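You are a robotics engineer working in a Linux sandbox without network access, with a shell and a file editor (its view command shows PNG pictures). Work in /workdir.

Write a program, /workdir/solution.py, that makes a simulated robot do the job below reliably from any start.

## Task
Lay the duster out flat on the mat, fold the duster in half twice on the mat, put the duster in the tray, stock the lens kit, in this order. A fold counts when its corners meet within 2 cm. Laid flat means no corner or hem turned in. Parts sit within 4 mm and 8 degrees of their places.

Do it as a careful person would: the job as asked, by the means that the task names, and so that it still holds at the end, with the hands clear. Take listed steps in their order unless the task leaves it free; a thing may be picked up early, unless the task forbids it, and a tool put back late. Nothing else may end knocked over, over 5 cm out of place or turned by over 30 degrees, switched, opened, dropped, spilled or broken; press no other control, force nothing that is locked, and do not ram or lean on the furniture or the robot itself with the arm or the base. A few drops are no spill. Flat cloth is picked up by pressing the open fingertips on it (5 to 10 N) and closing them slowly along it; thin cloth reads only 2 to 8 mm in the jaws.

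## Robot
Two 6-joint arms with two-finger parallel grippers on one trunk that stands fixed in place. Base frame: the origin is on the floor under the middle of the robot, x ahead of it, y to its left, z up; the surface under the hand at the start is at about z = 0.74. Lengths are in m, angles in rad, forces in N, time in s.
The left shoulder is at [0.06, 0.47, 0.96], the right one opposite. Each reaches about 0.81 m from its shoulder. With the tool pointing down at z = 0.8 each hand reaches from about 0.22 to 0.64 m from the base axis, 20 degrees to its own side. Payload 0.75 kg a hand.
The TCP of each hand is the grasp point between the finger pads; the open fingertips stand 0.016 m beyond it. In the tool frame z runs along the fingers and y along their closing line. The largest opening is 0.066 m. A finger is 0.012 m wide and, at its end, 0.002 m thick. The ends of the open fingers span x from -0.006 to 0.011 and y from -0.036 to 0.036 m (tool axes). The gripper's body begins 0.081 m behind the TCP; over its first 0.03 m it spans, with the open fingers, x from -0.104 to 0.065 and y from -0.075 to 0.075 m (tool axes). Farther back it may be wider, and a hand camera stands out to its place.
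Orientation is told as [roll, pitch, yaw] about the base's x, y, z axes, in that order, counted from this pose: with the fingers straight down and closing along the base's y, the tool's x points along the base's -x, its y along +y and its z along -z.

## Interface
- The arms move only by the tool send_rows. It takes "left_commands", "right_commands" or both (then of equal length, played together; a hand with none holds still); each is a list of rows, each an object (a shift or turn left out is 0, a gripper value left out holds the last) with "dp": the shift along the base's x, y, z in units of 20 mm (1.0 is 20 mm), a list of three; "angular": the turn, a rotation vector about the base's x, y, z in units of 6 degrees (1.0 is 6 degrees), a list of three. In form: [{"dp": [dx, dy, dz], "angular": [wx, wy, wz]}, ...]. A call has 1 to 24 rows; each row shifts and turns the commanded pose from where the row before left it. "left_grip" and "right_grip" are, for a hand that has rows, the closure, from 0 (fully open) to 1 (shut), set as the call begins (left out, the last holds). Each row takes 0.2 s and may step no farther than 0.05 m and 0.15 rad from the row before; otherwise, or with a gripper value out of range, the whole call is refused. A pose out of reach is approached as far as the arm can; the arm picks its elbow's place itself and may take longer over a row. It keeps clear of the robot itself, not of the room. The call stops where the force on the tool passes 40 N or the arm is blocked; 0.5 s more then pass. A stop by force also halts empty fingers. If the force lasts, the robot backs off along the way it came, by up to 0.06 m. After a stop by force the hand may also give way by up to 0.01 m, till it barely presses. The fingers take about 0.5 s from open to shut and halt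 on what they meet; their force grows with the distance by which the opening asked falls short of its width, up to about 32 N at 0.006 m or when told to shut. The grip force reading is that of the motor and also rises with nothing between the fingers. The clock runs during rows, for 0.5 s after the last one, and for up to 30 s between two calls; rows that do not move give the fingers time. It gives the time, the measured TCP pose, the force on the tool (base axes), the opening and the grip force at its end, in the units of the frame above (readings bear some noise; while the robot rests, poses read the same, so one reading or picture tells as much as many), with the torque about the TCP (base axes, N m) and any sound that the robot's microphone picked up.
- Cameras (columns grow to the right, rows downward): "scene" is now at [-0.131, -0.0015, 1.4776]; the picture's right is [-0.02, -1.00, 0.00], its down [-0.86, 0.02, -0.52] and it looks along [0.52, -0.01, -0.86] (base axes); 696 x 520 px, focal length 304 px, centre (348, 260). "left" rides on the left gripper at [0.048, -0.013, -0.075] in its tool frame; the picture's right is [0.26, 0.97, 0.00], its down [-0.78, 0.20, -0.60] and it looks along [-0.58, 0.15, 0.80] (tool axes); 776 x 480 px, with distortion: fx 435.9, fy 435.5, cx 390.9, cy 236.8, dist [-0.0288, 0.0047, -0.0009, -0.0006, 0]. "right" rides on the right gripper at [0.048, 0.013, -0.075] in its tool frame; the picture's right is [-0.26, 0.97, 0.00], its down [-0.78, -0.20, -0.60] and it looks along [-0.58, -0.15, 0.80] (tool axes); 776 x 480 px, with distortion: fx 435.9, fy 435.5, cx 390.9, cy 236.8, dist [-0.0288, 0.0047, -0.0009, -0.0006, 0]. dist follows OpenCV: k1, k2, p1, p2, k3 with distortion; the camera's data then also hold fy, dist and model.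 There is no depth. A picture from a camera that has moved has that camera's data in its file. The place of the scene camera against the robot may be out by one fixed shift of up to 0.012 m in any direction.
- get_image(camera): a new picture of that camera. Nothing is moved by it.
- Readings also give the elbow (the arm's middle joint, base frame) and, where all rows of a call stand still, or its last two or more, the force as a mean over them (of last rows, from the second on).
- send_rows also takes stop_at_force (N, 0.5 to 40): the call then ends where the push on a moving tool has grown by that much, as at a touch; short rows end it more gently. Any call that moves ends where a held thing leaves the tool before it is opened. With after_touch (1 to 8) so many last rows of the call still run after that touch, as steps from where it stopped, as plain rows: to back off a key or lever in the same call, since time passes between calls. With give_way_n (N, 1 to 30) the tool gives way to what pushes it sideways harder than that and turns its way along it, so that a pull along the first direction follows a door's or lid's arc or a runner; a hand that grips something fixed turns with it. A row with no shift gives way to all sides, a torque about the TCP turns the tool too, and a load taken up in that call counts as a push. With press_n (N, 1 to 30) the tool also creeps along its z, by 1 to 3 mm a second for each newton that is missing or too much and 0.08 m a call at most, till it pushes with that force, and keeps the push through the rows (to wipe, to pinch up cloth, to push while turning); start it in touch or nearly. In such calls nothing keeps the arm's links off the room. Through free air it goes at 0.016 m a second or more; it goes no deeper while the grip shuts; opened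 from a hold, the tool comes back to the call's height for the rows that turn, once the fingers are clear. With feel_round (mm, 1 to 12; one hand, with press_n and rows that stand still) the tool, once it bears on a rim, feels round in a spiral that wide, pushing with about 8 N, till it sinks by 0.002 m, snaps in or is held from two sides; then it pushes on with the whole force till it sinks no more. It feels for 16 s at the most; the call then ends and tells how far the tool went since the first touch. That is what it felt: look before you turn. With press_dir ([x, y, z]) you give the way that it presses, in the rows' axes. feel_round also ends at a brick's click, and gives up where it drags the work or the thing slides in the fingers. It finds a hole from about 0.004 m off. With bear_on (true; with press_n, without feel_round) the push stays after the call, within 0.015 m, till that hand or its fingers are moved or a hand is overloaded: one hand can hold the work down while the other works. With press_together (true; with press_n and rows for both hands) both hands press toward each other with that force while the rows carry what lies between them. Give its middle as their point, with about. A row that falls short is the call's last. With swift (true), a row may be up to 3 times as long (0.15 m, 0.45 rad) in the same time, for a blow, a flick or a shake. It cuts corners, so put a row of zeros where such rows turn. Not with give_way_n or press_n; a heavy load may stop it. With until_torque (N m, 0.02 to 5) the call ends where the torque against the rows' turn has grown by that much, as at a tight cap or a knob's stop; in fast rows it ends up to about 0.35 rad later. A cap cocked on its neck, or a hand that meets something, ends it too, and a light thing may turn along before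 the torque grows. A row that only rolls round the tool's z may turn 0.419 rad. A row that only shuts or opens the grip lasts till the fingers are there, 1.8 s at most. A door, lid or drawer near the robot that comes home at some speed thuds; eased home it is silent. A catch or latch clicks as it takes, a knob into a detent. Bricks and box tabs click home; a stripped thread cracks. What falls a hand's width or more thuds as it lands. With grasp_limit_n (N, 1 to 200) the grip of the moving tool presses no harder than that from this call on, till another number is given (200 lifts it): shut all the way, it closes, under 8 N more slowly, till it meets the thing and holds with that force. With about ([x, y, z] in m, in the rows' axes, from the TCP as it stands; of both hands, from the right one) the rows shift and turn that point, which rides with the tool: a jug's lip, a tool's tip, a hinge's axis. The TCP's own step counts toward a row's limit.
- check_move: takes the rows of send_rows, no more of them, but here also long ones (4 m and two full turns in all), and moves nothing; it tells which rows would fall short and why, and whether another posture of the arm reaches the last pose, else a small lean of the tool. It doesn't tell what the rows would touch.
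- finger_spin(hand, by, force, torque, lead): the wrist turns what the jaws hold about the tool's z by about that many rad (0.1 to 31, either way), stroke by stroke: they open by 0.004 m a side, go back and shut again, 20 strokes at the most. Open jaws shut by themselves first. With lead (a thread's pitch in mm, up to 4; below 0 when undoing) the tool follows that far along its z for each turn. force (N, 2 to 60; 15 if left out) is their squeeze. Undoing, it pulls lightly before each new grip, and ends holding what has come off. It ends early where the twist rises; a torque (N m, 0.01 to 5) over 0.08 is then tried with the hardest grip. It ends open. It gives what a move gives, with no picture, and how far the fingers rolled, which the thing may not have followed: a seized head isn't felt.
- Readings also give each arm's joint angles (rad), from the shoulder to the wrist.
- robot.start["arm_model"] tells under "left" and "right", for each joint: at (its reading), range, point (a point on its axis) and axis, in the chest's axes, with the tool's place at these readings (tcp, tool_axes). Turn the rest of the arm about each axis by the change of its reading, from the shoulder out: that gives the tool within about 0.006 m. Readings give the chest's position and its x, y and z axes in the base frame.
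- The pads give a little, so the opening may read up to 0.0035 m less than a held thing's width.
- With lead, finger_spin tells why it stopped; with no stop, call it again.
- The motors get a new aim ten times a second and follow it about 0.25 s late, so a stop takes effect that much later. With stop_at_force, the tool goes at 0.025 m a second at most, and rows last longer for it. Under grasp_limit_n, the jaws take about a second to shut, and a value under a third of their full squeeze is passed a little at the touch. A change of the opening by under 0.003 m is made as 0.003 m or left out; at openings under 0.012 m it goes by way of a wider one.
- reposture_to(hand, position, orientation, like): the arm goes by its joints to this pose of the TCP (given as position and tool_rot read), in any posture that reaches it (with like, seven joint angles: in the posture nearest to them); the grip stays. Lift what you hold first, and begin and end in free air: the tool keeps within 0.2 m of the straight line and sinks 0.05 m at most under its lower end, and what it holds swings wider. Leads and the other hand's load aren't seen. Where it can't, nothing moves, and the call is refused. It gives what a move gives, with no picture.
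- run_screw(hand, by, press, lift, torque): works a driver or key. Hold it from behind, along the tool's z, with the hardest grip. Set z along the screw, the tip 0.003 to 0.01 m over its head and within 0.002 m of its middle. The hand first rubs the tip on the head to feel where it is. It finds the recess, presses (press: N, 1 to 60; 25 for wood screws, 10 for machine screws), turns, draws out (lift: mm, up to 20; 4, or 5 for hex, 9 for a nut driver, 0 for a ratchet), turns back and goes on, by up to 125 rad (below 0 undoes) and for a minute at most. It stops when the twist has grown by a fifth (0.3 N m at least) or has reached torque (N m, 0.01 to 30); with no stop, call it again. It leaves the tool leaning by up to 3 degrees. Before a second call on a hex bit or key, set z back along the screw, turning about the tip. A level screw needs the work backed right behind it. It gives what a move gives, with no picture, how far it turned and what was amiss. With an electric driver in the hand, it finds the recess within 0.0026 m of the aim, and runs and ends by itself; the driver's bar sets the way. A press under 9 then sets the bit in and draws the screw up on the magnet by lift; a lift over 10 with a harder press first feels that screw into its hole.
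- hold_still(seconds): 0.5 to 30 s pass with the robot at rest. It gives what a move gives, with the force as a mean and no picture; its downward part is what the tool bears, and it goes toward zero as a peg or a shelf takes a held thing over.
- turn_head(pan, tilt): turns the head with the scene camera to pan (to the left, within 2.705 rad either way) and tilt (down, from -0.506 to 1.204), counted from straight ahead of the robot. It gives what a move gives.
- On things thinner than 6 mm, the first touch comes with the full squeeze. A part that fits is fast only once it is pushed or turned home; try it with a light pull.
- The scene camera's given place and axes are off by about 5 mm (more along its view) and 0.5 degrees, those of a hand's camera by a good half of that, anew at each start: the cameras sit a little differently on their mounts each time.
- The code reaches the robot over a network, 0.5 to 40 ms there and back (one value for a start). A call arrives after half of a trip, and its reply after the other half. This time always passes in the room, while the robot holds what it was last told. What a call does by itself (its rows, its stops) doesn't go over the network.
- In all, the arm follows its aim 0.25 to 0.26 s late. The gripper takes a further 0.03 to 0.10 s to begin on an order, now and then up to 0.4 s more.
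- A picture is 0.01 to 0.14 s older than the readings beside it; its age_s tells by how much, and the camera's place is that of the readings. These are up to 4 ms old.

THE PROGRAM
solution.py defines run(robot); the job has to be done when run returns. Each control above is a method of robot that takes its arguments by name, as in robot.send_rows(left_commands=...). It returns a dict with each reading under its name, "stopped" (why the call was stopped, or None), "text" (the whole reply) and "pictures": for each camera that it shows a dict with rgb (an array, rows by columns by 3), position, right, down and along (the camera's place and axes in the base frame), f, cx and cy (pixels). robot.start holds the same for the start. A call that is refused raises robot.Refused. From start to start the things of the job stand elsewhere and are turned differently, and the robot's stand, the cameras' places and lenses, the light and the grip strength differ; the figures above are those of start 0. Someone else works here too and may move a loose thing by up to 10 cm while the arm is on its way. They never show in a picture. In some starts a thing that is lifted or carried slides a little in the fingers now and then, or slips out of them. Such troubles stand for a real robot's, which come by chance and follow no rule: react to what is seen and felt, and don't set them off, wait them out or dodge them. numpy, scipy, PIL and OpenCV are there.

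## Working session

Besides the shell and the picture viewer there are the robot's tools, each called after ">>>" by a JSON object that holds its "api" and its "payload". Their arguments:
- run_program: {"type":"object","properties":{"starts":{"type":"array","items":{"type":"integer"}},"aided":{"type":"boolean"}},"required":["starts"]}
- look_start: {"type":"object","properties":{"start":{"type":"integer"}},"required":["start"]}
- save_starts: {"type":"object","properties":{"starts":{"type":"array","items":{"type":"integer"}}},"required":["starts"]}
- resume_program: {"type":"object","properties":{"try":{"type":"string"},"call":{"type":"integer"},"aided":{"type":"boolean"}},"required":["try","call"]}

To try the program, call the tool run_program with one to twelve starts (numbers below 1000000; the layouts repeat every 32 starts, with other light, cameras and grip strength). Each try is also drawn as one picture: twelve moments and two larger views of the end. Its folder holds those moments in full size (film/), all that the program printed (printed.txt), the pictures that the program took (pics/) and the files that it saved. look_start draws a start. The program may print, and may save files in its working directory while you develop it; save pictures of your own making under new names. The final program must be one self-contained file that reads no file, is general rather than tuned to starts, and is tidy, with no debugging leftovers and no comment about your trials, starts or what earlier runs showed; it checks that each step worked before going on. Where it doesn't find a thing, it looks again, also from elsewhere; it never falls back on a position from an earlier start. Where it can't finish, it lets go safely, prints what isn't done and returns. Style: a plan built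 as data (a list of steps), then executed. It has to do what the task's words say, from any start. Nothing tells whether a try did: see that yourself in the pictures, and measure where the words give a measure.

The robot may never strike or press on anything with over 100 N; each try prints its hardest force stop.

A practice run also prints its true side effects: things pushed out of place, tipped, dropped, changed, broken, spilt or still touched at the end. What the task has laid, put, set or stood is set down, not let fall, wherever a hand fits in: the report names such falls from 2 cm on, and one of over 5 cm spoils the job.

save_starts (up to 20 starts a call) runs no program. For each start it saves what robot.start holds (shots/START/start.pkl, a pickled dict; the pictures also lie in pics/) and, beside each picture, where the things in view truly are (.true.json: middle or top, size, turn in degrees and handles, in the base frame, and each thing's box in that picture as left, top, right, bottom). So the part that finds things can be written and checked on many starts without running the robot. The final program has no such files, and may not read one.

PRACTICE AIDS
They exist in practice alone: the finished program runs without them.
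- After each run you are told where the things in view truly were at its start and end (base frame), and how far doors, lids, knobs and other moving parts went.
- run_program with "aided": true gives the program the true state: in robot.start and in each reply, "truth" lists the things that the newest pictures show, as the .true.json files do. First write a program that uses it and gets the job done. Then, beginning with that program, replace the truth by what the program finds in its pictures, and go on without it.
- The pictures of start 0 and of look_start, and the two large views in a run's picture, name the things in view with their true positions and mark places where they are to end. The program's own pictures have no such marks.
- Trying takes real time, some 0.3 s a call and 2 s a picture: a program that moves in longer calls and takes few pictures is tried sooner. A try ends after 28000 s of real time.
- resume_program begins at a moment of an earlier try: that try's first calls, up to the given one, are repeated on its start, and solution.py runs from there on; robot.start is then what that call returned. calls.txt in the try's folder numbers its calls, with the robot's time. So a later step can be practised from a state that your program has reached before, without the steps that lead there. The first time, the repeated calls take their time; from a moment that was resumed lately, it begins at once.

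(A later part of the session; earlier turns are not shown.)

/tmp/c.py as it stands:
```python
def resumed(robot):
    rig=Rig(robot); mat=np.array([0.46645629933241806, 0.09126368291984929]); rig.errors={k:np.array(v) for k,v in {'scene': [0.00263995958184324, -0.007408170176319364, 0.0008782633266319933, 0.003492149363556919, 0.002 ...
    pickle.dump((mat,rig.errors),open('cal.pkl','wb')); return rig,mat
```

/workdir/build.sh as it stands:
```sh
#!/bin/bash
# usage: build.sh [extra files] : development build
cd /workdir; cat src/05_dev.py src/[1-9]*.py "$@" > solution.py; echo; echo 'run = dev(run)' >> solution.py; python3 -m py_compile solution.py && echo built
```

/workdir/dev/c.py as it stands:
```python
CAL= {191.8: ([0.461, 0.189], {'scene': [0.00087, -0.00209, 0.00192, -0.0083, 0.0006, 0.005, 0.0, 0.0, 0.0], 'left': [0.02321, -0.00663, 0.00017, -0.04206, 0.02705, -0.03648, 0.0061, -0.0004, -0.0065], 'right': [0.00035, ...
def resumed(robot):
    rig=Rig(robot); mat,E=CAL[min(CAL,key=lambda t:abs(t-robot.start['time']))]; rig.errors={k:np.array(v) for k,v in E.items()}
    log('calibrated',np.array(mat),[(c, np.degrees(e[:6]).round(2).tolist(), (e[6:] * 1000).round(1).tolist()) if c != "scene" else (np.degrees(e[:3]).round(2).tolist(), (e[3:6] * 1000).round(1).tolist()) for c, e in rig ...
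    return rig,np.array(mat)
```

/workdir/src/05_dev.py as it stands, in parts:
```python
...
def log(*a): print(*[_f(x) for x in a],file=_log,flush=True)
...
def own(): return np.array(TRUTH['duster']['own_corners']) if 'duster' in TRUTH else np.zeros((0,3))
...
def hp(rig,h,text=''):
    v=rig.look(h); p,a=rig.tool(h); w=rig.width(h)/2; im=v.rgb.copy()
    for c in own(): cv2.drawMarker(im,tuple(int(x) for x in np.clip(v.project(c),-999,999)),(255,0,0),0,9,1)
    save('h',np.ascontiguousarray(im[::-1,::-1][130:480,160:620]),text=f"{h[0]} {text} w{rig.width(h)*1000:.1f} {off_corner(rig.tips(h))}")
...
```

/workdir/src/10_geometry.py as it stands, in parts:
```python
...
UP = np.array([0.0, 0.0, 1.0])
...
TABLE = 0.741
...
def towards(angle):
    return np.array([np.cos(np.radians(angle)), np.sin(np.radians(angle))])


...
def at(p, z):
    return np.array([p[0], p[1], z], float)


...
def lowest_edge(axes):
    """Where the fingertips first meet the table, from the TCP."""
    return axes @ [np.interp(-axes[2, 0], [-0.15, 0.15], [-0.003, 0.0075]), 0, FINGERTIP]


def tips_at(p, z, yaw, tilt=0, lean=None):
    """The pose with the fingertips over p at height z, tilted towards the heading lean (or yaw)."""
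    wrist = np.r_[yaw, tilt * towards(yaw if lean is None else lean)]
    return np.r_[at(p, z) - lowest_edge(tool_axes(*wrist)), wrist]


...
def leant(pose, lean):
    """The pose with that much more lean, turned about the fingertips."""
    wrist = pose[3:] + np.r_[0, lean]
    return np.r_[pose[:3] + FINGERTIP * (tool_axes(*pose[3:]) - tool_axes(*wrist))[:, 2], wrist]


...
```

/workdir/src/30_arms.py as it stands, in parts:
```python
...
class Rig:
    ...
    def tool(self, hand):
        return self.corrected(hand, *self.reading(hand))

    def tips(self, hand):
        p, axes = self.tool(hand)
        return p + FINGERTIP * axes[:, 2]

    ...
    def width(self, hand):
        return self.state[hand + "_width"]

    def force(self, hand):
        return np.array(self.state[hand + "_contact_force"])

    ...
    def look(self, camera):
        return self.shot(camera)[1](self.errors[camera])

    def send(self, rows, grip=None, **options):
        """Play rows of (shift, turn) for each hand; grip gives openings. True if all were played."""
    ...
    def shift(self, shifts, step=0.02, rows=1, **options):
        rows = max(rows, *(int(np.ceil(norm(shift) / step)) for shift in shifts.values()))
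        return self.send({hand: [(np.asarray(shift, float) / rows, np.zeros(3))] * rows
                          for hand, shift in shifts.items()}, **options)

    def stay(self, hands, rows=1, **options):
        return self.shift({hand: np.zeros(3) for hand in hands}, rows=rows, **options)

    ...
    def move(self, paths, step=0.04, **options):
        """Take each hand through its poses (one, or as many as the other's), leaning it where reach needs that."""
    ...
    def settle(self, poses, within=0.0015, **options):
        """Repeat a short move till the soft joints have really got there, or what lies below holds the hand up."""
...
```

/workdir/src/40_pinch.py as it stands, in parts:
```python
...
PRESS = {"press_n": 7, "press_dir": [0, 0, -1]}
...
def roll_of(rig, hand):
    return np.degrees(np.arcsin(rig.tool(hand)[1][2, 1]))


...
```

```bash
cd /workdir && cat src/60_fold* src/85_tray* src/90_plan*
```

```text
# ---------------------------------------------------------------- folding

FOLD_OPENING = 0.056


def look_closely(rig, points, wrists):
    """A picture from each hand of its point on the table."""
    rig.rise(points, 0.83)
    rig.move({hand: viewpoint(point, TABLE + 0.02, *wrists[hand]) for hand, point in points.items()},
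             grip=dict.fromkeys(points, FULL_OPENING))
    rig.stay(points)
    return {hand: rig.look(hand) for hand in points}


def corner_in(view, point, outward):
    """The cloth's outermost place near a point."""
    chart = view.from_above(point - 0.02 * unit(outward), 0.04, 0.0005, TABLE + 0.002)
    places = chart.places(pixels_of(largest(opened(duster_mask(chart.rgb), 3))))
    if len(places) < 200:
        raise Failed("the duster is not where it was")
    corner = places[np.argsort(places @ outward)[-6:]].mean(0)
    save("p", chart.rgb, chart.pixels(np.array([point, corner])), f"{off_corner(corner)}"); log("CORNER", point, corner, ((corner - own()[off_corner(corner)[0], :2]) * 1000).round(1))  #D
    return corner


def side_middles(rig, sheet, wrists):
    """The middles of the sheet's left and right side, each from its hand's close looks at the ends."""
    ends = {hand: [] for hand in HANDS}
    for picks in ({"left": 0, "right": 2}, {"left": 3, "right": 1}):
        views = look_closely(rig, {hand: sheet.corners[i] for hand, i in picks.items()}, wrists)
        for hand, i in picks.items():
            outward = sum(unit(sheet.corners[i] - sheet.corners[(i + step) % 4]) for step in (-1, 1))
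            ends[hand].append(corner_in(views[hand], sheet.corners[i], outward))
    return {hand: np.mean(ends[hand], axis=0) for hand in HANDS}


def border_in(view, point, outward, z=TABLE + 0.001):
    """Where the cloth ends, on a line through a point near its border."""
    line = point + np.arange(-0.025, 0.02, 0.0003)[:, None] * outward
    cloth = sample(duster_mask(view.rgb), view.project(np.c_[line, np.full(len(line), z)]))
    if not cloth.any() or cloth[-1]:
        raise Failed("the duster's edge is not where it was")
    return line[np.flatnonzero(cloth)[-1]]


def land_on_border(rig, hand, point, outward, wrist, depth):
    """Press the fingertips down that far inside the cloth's border, as it lies when they hold it flat."""
    def aim(_):
        p, axes = rig.tool(hand)
        view, z = rig.look(hand), (p + lowest_edge(axes))[2]
        borders = [border_in(view, point + side * axes[:2, 1], outward, z) for side in (-0.02, 0.02)]
        c = p + lowest_edge(axes); save("h", view.rgb[::-1, ::-1][130:480, 160:620], [np.array([775 - 160, 479 - 130]) - view.project(q) for q in [c + axes[:, 1] * rig.width(hand) / 2, c - axes[:, 1] * rig.width(hand) / 2] + [at(q, z) for q in borders]], f"{[round((q - c[:2]) @ outward * 1000, 1) for q in borders]}"); log("AIM", hand, z, [round((q - c[:2]) @ outward * 1000, 1) for q in borders])  #D
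        return np.mean(borders, axis=0) - depth * outward

    touch_down(rig, {hand: point - depth * outward}, {hand: wrist}, FOLD_OPENING, 0.0015, aim)


def crest_poses(right, along, width, z, wrists, lean=(0, 0)):
    """Poses with the fingertips on a level line that starts at the right hand; wrists are (turn, tilt) against it."""
    return {hand: leant(tips_at(right + width * towards(along) * (hand == "left"), z, along + wrists[hand][0],
                                wrists[hand][1], along), np.array(lean)) for hand in HANDS}


def trail_down(rig, along, end, way, run, wrists, over):
    """Lift the held crest till the cloth hangs free, turn it to the heading along, and trail it down.

    The right hand travels in the direction way for the length run, and ends over end.
    """
    right, line = rig.tips("right")[:2], (rig.tips("left") - rig.tips("right"))[:2]
    width, begun = norm(line) + 0.002, heading(line)
    stations = [crest_poses(right, begun, width, 0.92, wrists)]
    stations += [crest_poses(right + share * (end - run * way - right), begun + share * (along - begun), width, 0.92, wrists)
                 for share in np.linspace(0, 1, 7)[1:]]
    rig.move({hand: [station[hand] for station in stations] for hand in HANDS}, step=0.025)
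    log("HUNG", own(), span(rig), width, [rig.width(h) for h in HANDS]); sv(rig, "hung")  #D
    require_hold(rig)
    course = [(1, 0.145, 0), (0.75, 0.118, 0.25), (0.45, 0.075, 0.6), (0.2, 0.035, 0.9), (0, 0.012, 1)]
    stations = [crest_poses(end - share * run * way, along, width, TABLE + height, wrists, -tilt * over * way)
                for share, height, tilt in course]
    rig.move({hand: [station[hand] for station in stations] for hand in HANDS}, step=0.015)
    rig.move(stations[-1])
    log("DOWN", _calls[0], own(), span(rig))  #D
    rig.stay(HANDS, grip=dict.fromkeys(HANDS, 0.02))
    rig.shift({hand: at(0.02 * way, 0.012) for hand in HANDS}, step=0.01)
    rig.rise(HANDS, 0.86)


def heading_across(sheet):
    return heading(np.sum(sheet.corners * [[1], [-1], [-1], [1]], axis=0))


def side_spots(rig, sheet, wrists):
    """The places on the sheet's left and right border that lie halfway along them."""
    middles = side_middles(rig, sheet, wrists)
    views = look_closely(rig, middles, wrists)
    return {hand: border_in(views[hand], middles[hand], SIDE_OF[hand] * towards(heading_across(sheet))) for hand in HANDS}


def require_hold(rig, hands=HANDS):
    if not all(holding(rig, hand) for hand in hands):
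        raise Failed("the duster slipped")


def wrist_at_right(point, along, least_tilt):
    """How the right hand reaches a border that runs square to along: its yaw and tilt, and the added depth."""
    reach = wrist_for("right", point, along, 25, least_tilt, margin=0.01)
    if reach is None:
        raise Failed("the duster is out of reach")
    log("WRIST", point, along, reach)  #D
    return reach[1:], 0.4 * FOLD_OPENING * abs(np.sin(np.radians(reach[1] - along)))


def fold_once(rig, mat):
    """Lift the duster by its middle and lay it down doubled, with the crease on the right."""
    sheet = sheet_seen(rig, mat, "before")
    along = heading_across(sheet)
    right, deeper = wrist_at_right(sheet.corners[1:3].mean(0) + 0.015 * towards(along), along, 11)
    wrists, inward = {"left": (along, 10), "right": right}, {"left": -towards(along), "right": towards(along)}
    borders = side_spots(rig, sheet, wrists)
    borders["right"] += deeper * inward["right"]
    waiting = HANDS
    for depth in (0.011, 0.014, 0.017):
        touch_down(rig, {hand: borders[hand] + depth * inward[hand] for hand in waiting}, wrists, FOLD_OPENING, 0.003)
        waiting = shut_on(rig, waiting)
        if not waiting:
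            break
    require_hold(rig)
    near = mat[0] - MAT_HALF[0] + 0.02
    reached = SHOULDER["left"][1] - np.sqrt(0.718 ** 2 - (near + span(rig) - SHOULDER["left"][0]) ** 2)
    end = np.array([near, max(mat[1] - MAT_HALF[1] + 0.035, 0.0, reached)])
    trail_down(rig, 0, end, towards(-90), min(0.2, 0.285 - end[1]), {"left": (0, 10), "right": (right[0] - along, 10)}, 20)


def lies_doubled(rig, mat):
    return has_shape(sheet_seen(rig, mat, "doubled?"), mat, SIDE / 2, SIDE, 0.018)


def slide(rig, hand, shift):
    """Slide the pressed fingertips along the table."""
    goal = rig.tips(hand)[:2] + shift
    for _ in range(4):
        way = goal - rig.tips(hand)[:2]
        if way @ unit(shift) < 0.002:
            break
        rig.shift({hand: at(way, 0)}, step=0.005, bear_on=True, **PRESS)
    log("SLID", (rig.tips(hand)[:2] - goal + shift) * 1000, own())  #D


def take_border(rig, hand, point, outward, wrist, depth):
    for deeper in (0, 0.0015, 0.003):
        land_on_border(rig, hand, point, outward, wrist, depth + deeper)
        if not shut_on(rig, [hand]):
            return
    raise Failed("the duster's edge could not be pinched")


def fold_twice(rig, mat):
    """Lift the doubled duster by its crease and its lower hem, and lay it down in four."""
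    sheet = sheet_seen(rig, mat, "once")
    along = heading_across(sheet)
    across = towards(along)
    right, deeper = wrist_at_right(sheet.corners[1:3].mean(0) + 0.005 * across, along, 32)
    wrists = {"left": (along - 180, 30), "right": right}
    borders = side_spots(rig, sheet, wrists)
    rig.move({"left": viewpoint(borders["left"] + 0.04 * across, TABLE + 0.03, along - 180, 40)})
    take_border(rig, "right", borders["right"] - 0.008 * across, -across, wrists["right"], 0.005 + deeper)
    # The upper layer is pushed back, so that the left hand gets the lower one, which then carries both.
    touch_down(rig, {"left": borders["left"] - 0.018 * across}, wrists, FULL_OPENING, 0.005)
    slide(rig, "left", -0.027 * across)
    rig.shift({"left": at(0.01 * across, 0.03)})
    take_border(rig, "left", borders["left"] + 0.004 * across, across, wrists["left"], 0.009)
    end = np.array([mat[0] - 0.13, rig.tips("right")[1]])
    trail_down(rig, 90, end, towards(180), 0.2, {"left": (-180, -35), "right": (right[0] - along, 35)}, 8)
    closeups(rig, mat)  #D


def lies_quartered(rig, mat):
    return has_shape(sheet_seen(rig, mat, "quartered?"), mat, SIDE / 2, SIDE / 2, 0.022)


# ---------------------------------------------------------------- putting the duster in the tray

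BAY, BAY_HALF = np.array([-0.140, 0.0]), 0.103
INTO_BAY = [(-0.08, 0.04, 0.805, 95), (-0.04, -0.008, 0.80, 120), (0.02, -0.036, 0.79, 135), (0.061, -0.053, 0.757, 135)]


def rack_seen(rig, mat):
    for again in (False, True):
        rack = take_stock(rig, mat, [], again)[0]
        if rack is not None:
            return rack
    raise Failed("the tray was not found")


def put_in_tray(rig, mat):
    """Draw the folded duster over the tray's rim by the corner where its creases meet, which binds all layers."""
    rack = rack_seen(rig, mat)
    sheet = sheet_seen(rig, mat, "twice")
    inward = unit(sheet.corners[0] - sheet.corners[2])
    reach = wrist_for("right", sheet.corners[2] + 0.025 * inward, heading(inward), 0)
    if reach is None:
        raise Failed("the duster is out of reach")
    wrists = {"right": reach[1:]}
    for depth in (0.016, 0.02, 0.024):
        corner = corner_in(look_closely(rig, {"right": sheet.corners[2]}, wrists)["right"], sheet.corners[2], -inward)
        touch_down(rig, {"right": corner + depth * inward}, wrists, FOLD_OPENING, 0.004)
        if not shut_on(rig, RIGHT):
            break
    require_hold(rig, RIGHT)
    log("TAKEN", gaps())  #D
    start = rig.tips("right")[:2]
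    poses = [tips_at(start - 0.007 * inward, 0.785, *reach[1:]), tips_at(start - [0.02, 0.05], 0.80, reach[1] + 20)]
    poses += [tips_at(placed(BAY + [[x, y]], rack)[0, 0], z, rack[3] + yaw) for x, y, z, yaw in INTO_BAY]
    rig.move({"right": poses}, step=0.015)
    rig.move({"right": poses[-1]})
    let_go(rig, RIGHT, 0.02)


def lies_in_tray(rig, mat):
    rack = rack_seen(rig, mat)
    middle = placed(BAY[None], rack)[0, 0, :2]
    outline = duster_outline(rig, middle, "in tray?")
    offsets = (outline - middle) @ np.c_[towards(rack[3]), towards(rack[3] + 90)]
    log("INTRAY", np.abs(offsets).max(0), area_of(outline), gaps())  #D
    return np.abs(offsets).max() < BAY_HALF + 0.02 and 0.018 < area_of(outline) < 0.031


# ---------------------------------------------------------------- the job

@dataclass
class Step:
    """A step of the job; check tells whether it has worked, and begun is the step to go back to if it is spoilt."""
    name: str
    act: callable
    check: callable
    begun: int


def make_plan():
    plan = [Step("lay the duster out flat", spread, lies_flat, 0),
            Step("fold the duster once", fold_once, lies_doubled, 0),
            Step("fold the duster again", fold_twice, lies_quartered, 0),
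            Step("put the duster in the tray", put_in_tray, lies_in_tray, 0)]
    for part in KIT:
        plan.append(Step(f"stock the {part.name}", partial(stock, part=part), partial(is_stocked, part=part), len(plan)))
    return plan


def succeeds(rig, action, mat):
    try:
        return action(rig, mat) not in (False,)
    except (Failed, rig.robot.Refused) as trouble:
        print(trouble)
        log("TROUBLE", _calls[0], str(trouble)[:300])  #D
        return False


def execute(rig, mat, plan):
    """Work through the plan; returns the steps that are not done."""
    index, setbacks = 0, 0
    while index < len(plan) and setbacks < 6:
        step = plan[index]
        log("STEP", step.name, rig.state["time"], _calls[0])  #D
        if succeeds(rig, step.act, mat) and succeeds(rig, step.check, mat):
            log("DONE", step.name, rig.state["time"], _calls[0], gaps())  #D
            if index + 1 == STOP_AFTER: return []  #D
            index += 1
            continue
        log("FAILED", step.name, rig.state["time"], _calls[0], gaps())  #D
        setbacks += 1
        if setbacks > SETBACKS: return plan[index:]  #D
        if index > step.begun and (hands_holding(rig) or not succeeds(rig, plan[index - 1].check, mat)):
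            index = step.begun
    return plan[index:]


def run(robot):
    rig = Rig(robot)
    mat = survey(rig)
    log("CAL", mat.tolist(), {k: v.round(5).tolist() for k, v in rig.errors.items()}); pickle.dump((mat, rig.errors), open("cal.pkl", "wb"))  #D
    for step in execute(rig, mat, make_plan()):
        print("not done:", step.name)
```

```bash
cd /workdir && cat /tmp/c.py && cat dev/w7.py && cat dev/x.sh && grep -h "SHUT\|TOUCH\|DONE\|FAILED" runs/072_start3/log.txt | cut -c1-260 | head -30
```

```text
def resumed(robot):
    rig=Rig(robot); mat=np.array([0.46645629933241806, 0.09126368291984929]); rig.errors={k:np.array(v) for k,v in {'scene': [0.00263995958184324, -0.007408170176319364, 0.0008782633266319933, 0.003492149363556919, 0.002367164043390365, 0.005892594726975959, 8.18691178031624e-22, -2.8082802929317747e-22, 2.1142436664753627e-22], 'left': [0.027506550707934542, -0.006221666653090199, 0.004480379582964125, -0.04807049708085793, 0.012561621177217463, 0.002795828385187973, 0.002612679914074571, 0.0008974206602561909, -0.0015608044884888581], 'right': [0.022187408927191912, -0.009498170331449509, 0.006240306970363047, -0.04410941981370115, -0.03270841018417722, 0.023547027355916305, -0.0008174801182477609, -0.0002228565201766125, 0.0022413754462437185]}.items()}
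    pickle.dump((mat,rig.errors),open('cal.pkl','wb')); return rig,mat

MAXCALLS[0]=120
V=dict(end_yaw=90,end_tilt=35,a=0.028,b=0.022,h=0.012,roll=0,opening=0.04,away=(0.02,0.005,0.012))
def rel(c0): return ((own()-c0)*1000).round().astype(int).tolist()
def bigpic(rig,h,text):
    v=rig.look(h); im=v.rgb.copy(); _dots(v,own(),im,(255,0,0)); save('c',im,text=text); dump('view',(v.rgb,v.position,v.axes,v.lens,v.distortion,own(),rig.tips(h))); return v
def clamp_corner(rig,hand,sheet,index,depth,tilt,opening):
    point=sheet.corners[index]
    inward=unit(sum(unit(sheet.corners[(index+step)%4]-point) for step in (-1,1)))
    wrists={hand:(heading(inward),tilt)}
    corner=corner_in(look_closely(rig,{hand:point},wrists)[hand],point,-inward)
    touch_down(rig,{hand:corner+depth*inward},wrists,opening,0.002); press_level(rig,[hand])
    shut_on(rig,[hand]); return corner
def pair(left,right,z,yaw,tilt,roll=0):
    return {h:leant(tips_at(p,z,-SIDE_OF[h]*yaw,tilt,-SIDE_OF[h]*90),np.array([roll,0])) for h,p in zip(HANDS,(left,right))}
def go(rig,stations,step=0.02,**o): rig.move({h:[s[h] for s in stations] for h in HANDS},step=step,**o)
def run(robot):
    rig,mat=resumed(robot); sheet=sheet_seen(rig,mat,'once'); log('R C0',own()); c0=own()
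    cl=clamp_corner(rig,'left',sheet,3,0.018,-5,0.048); L=rig.tips('left')[:2]; log('R shut',rel(c0),L-cl)
    rig.move({'left':[tips_at(L,TABLE+0.015,-45,0),tips_at(L+[0.004,0],TABLE+0.015,-65,42,-85)]},step=0.01,grip={'left':0},grasp_limit_n=200); log('R lean',rel(c0))
    cr=clamp_corner(rig,'right',sheet,2,0.012,20,0.05); R=rig.tips('right')[:2]; log('R right',rel(c0),L,R,R-cr,span(rig))
    line=unit(L-R)*0.112
    go(rig,[pair(R+[0.01,0]+line,R+[0.01,0],TABLE+0.04,55,35),pair(R+[0.06,0]+line,R+[0.06,0],TABLE+0.125,55,35)],grip=dict.fromkeys(HANDS,0),grasp_limit_n=200)
    c=own(); F=c[np.argsort(-c[:,0])[:2],:2].mean(0); end=F-[V['a'],V['b']]
    def st(back,h,yaw,roll=0): return pair(end-[back,0],end-[back,0]-line,TABLE+h,yaw,V['end_tilt'],roll)
    go(rig,[st(0.13,0.125,55),st(0.075,0.095,55)]); rig.stay(HANDS)
    v=bigpic(rig,'left','mid'); sv(rig,'mid'); log('R mid',rel(c0),rig.tips('left'),rig.tips('right')); log('R seen',corner_in(v,F,np.array([1.,1])),own())
    c=own(); F=c[np.argsort(-c[:,0])[:2],:2].mean(0); end=F-[V['a'],V['b']]
    y=V['end_yaw']; last=st(0,V['h'],y,V['roll'])
    go(rig,[st(0.04,0.055,(55+y)/2),st(0.012,0.025,y,V['roll']),last],0.012); rig.settle(last,0.002)
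    bigpic(rig,'left','down'); bigpic(rig,'right','down'); log('R down',((own()-at(F,TABLE))*1000).round().tolist(),rig.tips('left')-at(F,TABLE),rig.tips('right')-at(F,TABLE))
    rig.stay(HANDS,grip=dict.fromkeys(HANDS,V['opening'])); bigpic(rig,'left','open'); bigpic(rig,'right','open'); log('R open',((own()-at(F,TABLE))*1000).round().tolist())
    rig.shift({h:np.array(V['away'])*[1,SIDE_OF[h],1] for h in HANDS},step=0.007); bigpic(rig,'left','away'); rig.rise(HANDS,0.86)
    sh=sheet_seen(rig,mat,'after'); look_closely(rig,{'left':F},{'left':(-90,35)}); bigpic(rig,'left','end'); log('R end',((own()-at(F,TABLE))*1000).round().tolist(),gaps())
#!/bin/bash
cd /workdir; grep -E '^R |SHORT|Error|^level|Failed' runs/${1/_/_start}/log.txt | cut -c1-260 | head -${3:-40}; python3 dev/m.py $1 4 480 ${2:-c,s,v} 2 99
DONE lay the duster out flat 166.3 120 [[316.0, 318.0, 444.0], 0.98, 0.752]
TOUCH ['left', [1.1, -1.2], [-0.2, -0.2, -0.2], [-3.8, 2.3, 8.1]] ['right', [-1.3, -1.0], [0.0, 0.7, -0.4], [-2.5, -4.6, 8.9]]
SHUT 148 left 0.0074 27.0 [0.446, 0.237, 0.745] [[0.59, 0.241, 0.741], [0.319, 0.238, 0.741], [0.301, -0.072, 0.741], [0.582, -0.076, 0.741]]
SHUT 149 right 0.0022 10.7 [0.444, -0.047, 0.748] [[0.59, 0.241, 0.741], [0.319, 0.238, 0.741], [0.301, -0.072, 0.741], [0.582, -0.076, 0.741]]
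DONE fold the duster once 217.6 160 [[8.0, 315.0, 318.0], 0.5, 0.755]
TOUCH ['right', [-1.2, -9.8], [-0.5, -0.0, -0.1], [-4.0, -3.9, 7.7]]
TOUCH ['right', [-0.4, -2.8], [-0.4, 0.1, -0.1], [-2.6, -5.0, 9.8]]
TOUCH ['right', [-0.7, 4.0], [0.4, -0.0, 0.1], [-4.6, -6.2, 7.6]]
TOUCH ['right', [1.2, 0.2], [0.1, -0.0, -0.0], [-4.1, -4.2, 8.1]]
SHUT 196 right 0.0033 3.3 [0.442, 0.001, 0.751] [[0.595, 0.133, 0.743], [0.586, 0.131, 0.743], [0.284, 0.12, 0.745], [0.28, 0.122, 0.745]]
TOUCH ['left', [-1.5, 0.9], [0.3, 0.4, 0.1], [-3.1, 2.9, 8.5]]
TOUCH ['left', [-1.5, -3.2], [0.3, 0.2, -0.1], [-5.7, 4.5, 9.7]]
TOUCH ['left', [-1.1, -0.1], [0.1, -0.1, -0.1], [-4.3, 2.8, 5.9]]
SHUT 219 left 0.0076 13.3 [0.443, 0.132, 0.747] [[0.559, 0.158, 0.742], [0.553, 0.151, 0.744], [0.292, 0.123, 0.743], [0.282, 0.123, 0.745]]
FAILED fold the duster again 292.8 222 [[15.0, 53.0, 55.0], 0.11, 0.936]
```

```bash
cd /workdir && cat > dev/w8.py <<'EOF'
MAXCALLS[0]=200
def rel(c0): return ((own()-c0)*1000).round().astype(int)[:,:2].tolist()
def trial(rig,hand,p,wrist,err,hard,opening=0.056):
    yaw,tilt=wrist
    pose=leant(tips_at(p,TABLE+0.012,yaw,tilt),err*towards(yaw+90))
    rig.move({hand:[pose+np.r_[0.02*UP,0,0,0],pose]},step=0.02,grip={hand:opening}); rig.settle({hand:pose},0.002)
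    r0=roll_of(rig,hand)
    rig.stay([hand],rows=6,press_n=hard,press_dir=[0,0,-1]); r1=roll_of(rig,hand); z1=rig.tips(hand)[2]; f1=rig.force(hand)[2]; t1=rig.state[hand+'_wrist_torque']; p1=rig.tips(hand)
    rig.look('scene'); c0=own()
    rig.stay([hand],grip={hand:0.016},grasp_limit_n=200,rows=3,**PRESS); r2=roll_of(rig,hand)
    hp(rig,hand,f'{err} {hard}'); rig.look('scene')
    log('R',err,hard,'roll',np.round([r0,r1,r2],1),'z',round(z1,4),'F',f1,rig.force(hand)[2],t1,'w',rig.width(hand),'drift',((rig.tips(hand)-p1)*1000).round(1),'moved',rel(c0))
    rig.stay([hand],grip={hand:opening},rows=2,**PRESS)
    rig.shift({hand:0.03*UP}); rig.look('scene'); log('R   back',rel(c0))
def run(robot):
    rig,mat=resumed(robot); rig.look('scene'); log('R C0',own())
    p=np.array([0.437,0.115])
    rig.move({'left':tips_at(p,0.83,-90,20)})
    for err,hard in [(0,7),(3,7),(3,22),(-3,7),(-3,22),(1.5,7),(-1.5,7),(0,22)]:
        trial(rig,'left',p,(-90,20),err,hard)
EOF
./build.sh /tmp/c.py dev/w8.py
```

```text
built
```

>>> {"api": "resume_program", "payload": {"try": "072_start3", "call": 160, "aided": true}}

```text
start 3: the program ran to its end; ended at 282 s after 84 calls; force stops 0; side effects: none; picture: runs/080_start3/film.png
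truly, at the start (base frame, m): duster middle [0.411, 0.043, 0.76], its own corners [[0.383, 0.104, 0.741], [0.418, 0.064, 0.759], [0.461, -0.078, 0.742], [0.361, 0.016, 0.746]], 20% lying open; mat top [0.463, 0.089, 0.741], turned -90.0 degrees; tray top [0.403, -0.236, 0.744], turned -90.0 degrees; lens spray bottle middle [0.622, -0.447, 0.788], turned 27.0 degrees; lens brush middle [0.629, -0.357, 0.79], turned -71.0 degrees; air blower middle [0.317, -0.422, 0.79], turned -60.0 degrees; swab tube middle [0.501, -0.386, 0.78], turned 1.0 degrees; tray middle [0.435, -0.236, 0.752], turned -90.0 degrees
truly, at the end (base frame, m): duster middle [0.443, 0.068, 0.744], its own corners [[0.596, 0.139, 0.744], [0.571, 0.14, 0.742], [0.355, 0.173, 0.741], [0.279, 0.136, 0.746]], 50% lying open; mat top [0.463, 0.089, 0.741], turned -90.0 degrees; tray top [0.403, -0.236, 0.744], turned -90.0 degrees; lens spray bottle middle [0.622, -0.447, 0.788], turned 27.0 degrees; lens brush middle [0.629, -0.357, 0.79], turned -71.0 degrees; air blower middle [0.317, -0.422, 0.79], turned -60.0 degrees; swab tube middle [0.501, -0.386, 0.78], turned 1.0 degrees; thumb nut middle [0.423, 0.434, 0.747], turned -90.0 degrees; thumb nut middle [0.348, 0.434, 0.747], turned -90.0 degrees; tray middle [0.435, -0.236, 0.752], turned -90.0 degrees; clamp bar middle [0.538, 0.439, 0.744], turned 0.0 degrees; thumb nut middle [0.383, 0.499, 0.747], turned -90.0 degrees; leaflet middle [0.769, -0.169, 0.873], turned -90.0 degrees; supply module middle [0.473, 0.544, 0.761], turned -95.0 degrees
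```

```bash
cd /workdir && R=$(ls runs | tail -1); echo $R; dev/x.sh ${R/_start/_} h
```

```text
080_start3
R C0 [[0.596, 0.139, 0.743], [0.588, 0.139, 0.743], [0.281, 0.137, 0.744], [0.278, 0.136, 0.744]]
R 0 7 roll [-0.0, 0.1, 0.9] z 0.7469 F 9.9 7.7 [0.13, -0.15, 0.08] w 0.0144 drift [3.2, -1.3, -0.1] moved [[0, 0], [-16, 6], [15, 10], [0, 0]]
R   back [[0, 0], [-16, 7], [14, 9], [0, 0]]
R 3 7 roll [3.1, 3.4, 3.2] z 0.7481 F 12.5 6.3 [0.18, 0.39, -0.08] w 0.0138 drift [-2.9, -2.5, -1.1] moved [[0, 0], [0, 0], [13, 5], [0, 0]]
R   back [[0, 0], [0, 0], [4, 2], [0, 0]]
R 3 22 roll [2.9, 3.4, 3.3] z 0.7477 F 24.6 6.0 [0.27, 0.93, -0.2] w 0.016 drift [-5.3, -3.9, -0.5] moved [[0, 0], [0, 0], [11, 3], [0, 0]]
R   back [[0, 0], [0, 0], [1, -1], [0, 0]]
R -3 7 roll [-3.1, -2.6, -2.5] z 0.7483 F 9.6 8.4 [0.09, -0.16, 0.08] w 0.0163 drift [2.9, 0.6, -1.2] moved [[0, 0], [-12, 5], [1, 1], [0, 0]]
R   back [[0, 0], [-3, 2], [0, 0], [0, 0]]
R -3 22 roll [-2.7, -1.8, -0.9] z 0.7477 F 22.4 8.1 [0.19, -0.41, 0.19] w 0.0145 drift [8.8, 1.8, -0.5] moved [[0, 0], [0, 0], [13, 9], [0, 0]]
R   back [[0, 0], [2, -1], [13, 9], [0, 0]]
R 1.5 7 roll [1.6, 1.7, 1.7] z 0.747 F 10.5 5.9 [0.14, 0.32, -0.05] w 0.0143 drift [-3.2, -3.2, -0.1] moved [[0, 0], [-20, 10], [26, 8], [0, 0]]
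R   back [[0, 0], [-9, 6], [11, 6], [0, 0]]
R -1.5 7 roll [-1.7, -1.1, -0.7] z 0.7476 F 8.5 9.2 [0.1, -0.15, 0.08] w 0.0158 drift [5.1, -0.4, -0.9] moved [[0, 0], [-5, 1], [1, 0], [0, 0]]
R   back [[0, 0], [-1, -1], [1, 0], [0, 0]]
R 0 22 roll [-0.1, 1.0, 0.9] z 0.7467 F 22.9 0.2 [0.22, 0.02, 0.05] w 0.0161 drift [-0.8, -1.2, 0.6] moved [[0, 0], [-14, 5], [30, 10], [0, 0]]
R   back [[0, 0], [0, -3], [27, 11], [0, 0]]
(1920, 730)
```

View /workdir/pics/a.png

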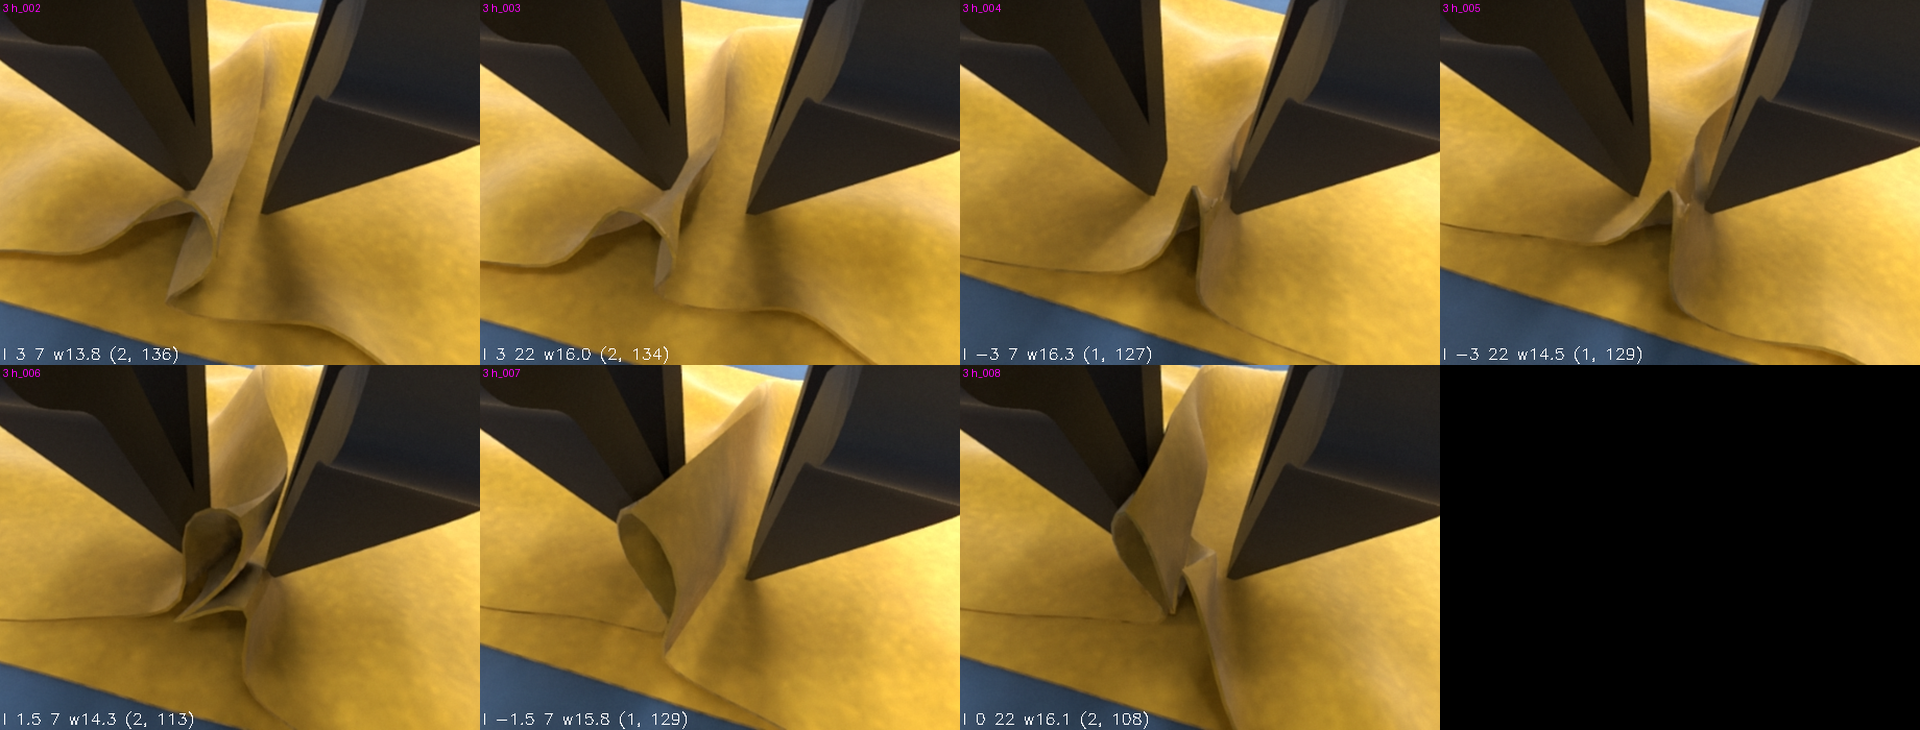

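```bash
cd /workdir && cat > dev/w9.py <<'EOF'
MAXCALLS[0]=200
def land(rig,hand,p,wrist,err,opening=0.056):
    yaw,tilt=wrist
    pose=leant(tips_at(p,TABLE+0.012,yaw,tilt),err*towards(yaw+90))
    rig.move({hand:[pose+np.r_[0.02*UP,0,0,0],pose]},step=0.02,grip={hand:opening}); rig.settle({hand:pose},0.002)
def st(rig,hand,p0):
    T=np.array(rig.state[hand+'_wrist_torque']); F=rig.force(hand); y=at(towards(rig.pose(hand)[3]),0); p,a=rig.tool(hand)
    Tt=T-np.cross(lowest_edge(a),F)
    return f"roll {roll_of(rig,hand):.2f} z {rig.tips(hand)[2]:.4f} F {F.tolist()} T {T@y:.2f} Tt {Tt@y:.2f} arm {Tt@y/max(F[2],1)*1000:.0f} d {((rig.tips(hand)[:2]-p0)*1000).round(1).tolist()} {rig.pose(hand)[3:].round(1).tolist()} {rig.state['stopped']}"
def run(robot):
    rig,mat=resumed(robot); h='left'
    p=np.array([0.437,0.10]); W=(-90,25); still=np.zeros(3)
    rig.move({'left':tips_at(p,0.83,*W)})
    for err,g,n in [(3,2,15),(-3,2,15),(3,6,20),(-3,6,20)]:
        land(rig,h,p,W,err); rig.stay([h],rows=5,**PRESS); p0=rig.tips(h)[:2]; log('R give',err,g,n,st(rig,h,p0))
        try: rig.stay([h],rows=12,press_n=n,press_dir=[0,0,-1],give_way_n=g); log('R   ->',st(rig,h,p0))
        except robot.Refused as e: log('R refused',str(e)[:200])
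        rig.shift({h:0.02*UP})
    for n in (16,):
        land(rig,h,p,W,-3); rig.stay([h],rows=6,press_n=n,press_dir=[0,0,-1],bear_on=True); p0=rig.tips(h)[:2]; log('R sweep',n,st(rig,h,p0))
        for d in [1.5]*6+[-1.5]*6:
            rig.send({h:[(still,at(towards(rig.pose(h)[3]),0)*np.radians(d))]+[(still,still)]*2},press_n=n,press_dir=[0,0,-1],bear_on=True); log('R   ',d,st(rig,h,p0))
        rig.shift({h:0.02*UP})
    for err in (3,-3):
        land(rig,h,p,W,err); rig.stay([h],rows=6,press_n=12,press_dir=[0,0,-1],bear_on=True); p0=rig.tips(h)[:2]; log('R until',err,st(rig,h,p0))
        try: rig.send({h:[(still,at(towards(rig.pose(h)[3]),0)*np.radians(-err/8))]*24},press_n=12,press_dir=[0,0,-1],until_torque=0.25); log('R   ->',st(rig,h,p0))
        except robot.Refused as e: log('R refused',str(e)[:200])
        rig.shift({h:0.02*UP})
EOF
./build.sh /tmp/c.py dev/w9.py
```

```text
built
```

>>> {"api": "resume_program", "payload": {"try": "072_start3", "call": 160, "aided": true}}

```text
start 3: the program ran to its end; ended at 290 s after 58 calls; force stops 0; side effects: none; picture: runs/081_start3/film.png
truly, at the start (base frame, m): duster middle [0.411, 0.043, 0.76], its own corners [[0.383, 0.104, 0.741], [0.418, 0.064, 0.759], [0.461, -0.078, 0.742], [0.361, 0.016, 0.746]], 20% lying open; mat top [0.463, 0.089, 0.741], turned -90.0 degrees; tray top [0.403, -0.236, 0.744], turned -90.0 degrees; lens spray bottle middle [0.622, -0.447, 0.788], turned 27.0 degrees; lens brush middle [0.629, -0.357, 0.79], turned -71.0 degrees; air blower middle [0.317, -0.422, 0.79], turned -60.0 degrees; swab tube middle [0.501, -0.386, 0.78], turned 1.0 degrees; tray middle [0.435, -0.236, 0.752], turned -90.0 degrees
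truly, at the end (base frame, m): duster middle [0.435, 0.066, 0.743], its own corners [[0.596, 0.139, 0.743], [0.579, 0.147, 0.741], [0.279, 0.135, 0.745], [0.279, 0.137, 0.744]], 50% lying open; mat top [0.463, 0.089, 0.741], turned -90.0 degrees; tray top [0.403, -0.236, 0.744], turned -90.0 degrees; lens spray bottle middle [0.622, -0.447, 0.788], turned 27.0 degrees; lens brush middle [0.629, -0.357, 0.79], turned -71.0 degrees; air blower middle [0.317, -0.422, 0.79], turned -60.0 degrees; swab tube middle [0.501, -0.386, 0.78], turned 1.0 degrees; tray middle [0.435, -0.236, 0.752], turned -90.0 degrees; thumb nut middle [0.423, 0.434, 0.747], turned -90.0 degrees; thumb nut middle [0.348, 0.434, 0.747], turned -90.0 degrees; clamp bar middle [0.538, 0.439, 0.744], turned 0.0 degrees; thumb nut middle [0.383, 0.499, 0.747], turned -90.0 degrees; leaflet middle [0.769, -0.169, 0.873], turned -90.0 degrees
```

```bash
cd /workdir && R=$(ls runs | tail -1); echo $R; grep -E '^R |Error' runs/$R/log.txt | cut -c1-220 | head -50
```

```text
081_start3
R give 3 2 15 roll 2.79 z 0.7480 F [-2.0, 4.3, 11.7] T -0.40 Tt -0.37 arm -32 d [0.0, 0.0] [-89.8, 3.0, -25.1] None
R   -> roll 1.01 z 0.7472 F [-2.4, 3.4, 13.8] T -0.08 Tt -0.04 arm -3 d [0.4, -0.1] [-89.6, 1.2, -25.9] None
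R give -3 2 15 roll -2.74 z 0.7491 F [-3.6, 3.0, 6.9] T 0.06 Tt 0.13 arm 19 d [0.0, 0.0] [-89.9, -2.8, -25.4] None
R   -> roll -0.81 z 0.7477 F [-3.5, 2.5, 15.6] T 0.26 Tt 0.33 arm 21 d [5.9, -4.2] [-90.1, -0.9, -26.3] None
R give 3 6 20 roll 3.26 z 0.7486 F [-2.5, 1.3, 5.0] T -0.16 Tt -0.12 arm -24 d [0.0, 0.0] [-90.0, 3.4, -25.4] None
R   -> roll 1.41 z 0.7472 F [-4.8, 5.2, 19.0] T -0.57 Tt -0.49 arm -26 d [4.0, -4.6] [-89.9, 1.5, -26.4] None
R give -3 6 20 roll -2.57 z 0.7488 F [-3.7, 2.9, 7.8] T 0.07 Tt 0.14 arm 18 d [0.0, 0.0] [-90.3, -2.8, -25.5] None
R   -> roll -1.47 z 0.7482 F [-6.3, 5.2, 20.0] T 0.34 Tt 0.46 arm 23 d [6.0, -4.9] [-90.5, -1.7, -26.8] None
R sweep 16 roll -1.73 z 0.7483 F [-5.5, 6.1, 18.5] T 0.36 Tt 0.47 arm 25 d [0.0, 0.0] [-89.8, -1.7, -26.7] None
R    1.5 roll -0.08 z 0.7475 F [-3.5, 2.6, 16.1] T 0.26 Tt 0.32 arm 20 d [2.8, -2.1] [-90.3, -0.2, -26.5] None
R    1.5 roll 1.06 z 0.7473 F [-1.1, 3.1, 16.8] T -0.43 Tt -0.42 arm -25 d [3.0, -2.2] [-90.4, 0.9, -26.6] None
R    1.5 roll 2.13 z 0.7477 F [-1.8, 2.7, 17.7] T -0.67 Tt -0.65 arm -37 d [3.5, -1.8] [-90.1, 2.2, -26.7] None
R    1.5 roll 3.53 z 0.7481 F [-2.5, 3.1, 18.5] T -0.77 Tt -0.75 arm -40 d [3.5, -1.5] [-90.1, 3.6, -26.6] None
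R    1.5 roll 4.94 z 0.7492 F [-2.5, 2.2, 17.9] T -0.74 Tt -0.72 arm -40 d [3.2, -1.7] [-90.6, 4.9, -26.4] None
R    1.5 roll 6.41 z 0.7500 F [-2.4, 3.4, 17.5] T -0.72 Tt -0.71 arm -41 d [3.2, -1.6] [-90.9, 6.2, -26.3] None
R    -1.5 roll 6.05 z 0.7500 F [-2.2, 2.1, 13.8] T -0.39 Tt -0.38 arm -27 d [2.5, -1.7] [-91.1, 5.8, -26.2] None
R    -1.5 roll 4.32 z 0.7491 F [-2.7, 2.5, 15.6] T -0.46 Tt -0.43 arm -28 d [2.8, -2.0] [-90.7, 4.2, -26.4] None
R    -1.5 roll 2.87 z 0.7483 F [-2.4, 3.4, 14.5] T -0.47 Tt -0.44 arm -30 d [2.8, -2.0] [-90.6, 2.7, -26.4] None
R    -1.5 roll 1.41 z 0.7474 F [-2.1, 3.0, 16.2] T -0.48 Tt -0.45 arm -28 d [3.2, -1.8] [-89.9, 1.5, -26.8] None
R    -1.5 roll 0.34 z 0.7473 F [-3.8, 4.4, 16.3] T 0.35 Tt 0.42 arm 25 d [3.3, -1.7] [-90.6, 0.1, -26.7] None
R    -1.5 roll -1.11 z 0.7481 F [-4.4, 5.0, 17.0] T 0.41 Tt 0.49 arm 29 d [3.4, -1.8] [-90.2, -1.3, -26.6] None
R until 3 roll 3.23 z 0.7485 F [-4.6, 4.9, 15.3] T -0.55 Tt -0.48 arm -32 d [0.0, 0.0] [-89.6, 3.5, -26.1] None
R   -> roll 0.26 z 0.7477 F [-2.1, 2.0, 5.3] T 0.14 Tt 0.18 arm 33 d [1.2, -1.4] [-89.4, 0.6, -26.1] stopped in row 12 (left hand): the torque grew by the amount asked; the commanded pose is now the measured one
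R until -3 roll -2.20 z 0.7484 F [-5.6, 4.6, 13.7] T 0.23 Tt 0.34 arm 25 d [0.0, 0.0] [-90.2, -2.4, -25.8] None
R   -> roll 1.27 z 0.7474 F [-1.4, 1.4, 3.2] T -0.09 Tt -0.07 arm -21 d [3.8, -1.6] [-90.3, 1.2, -26.0] stopped in row 12 (left hand): the torque grew by the amount asked; the commanded pose is now the measured one
```

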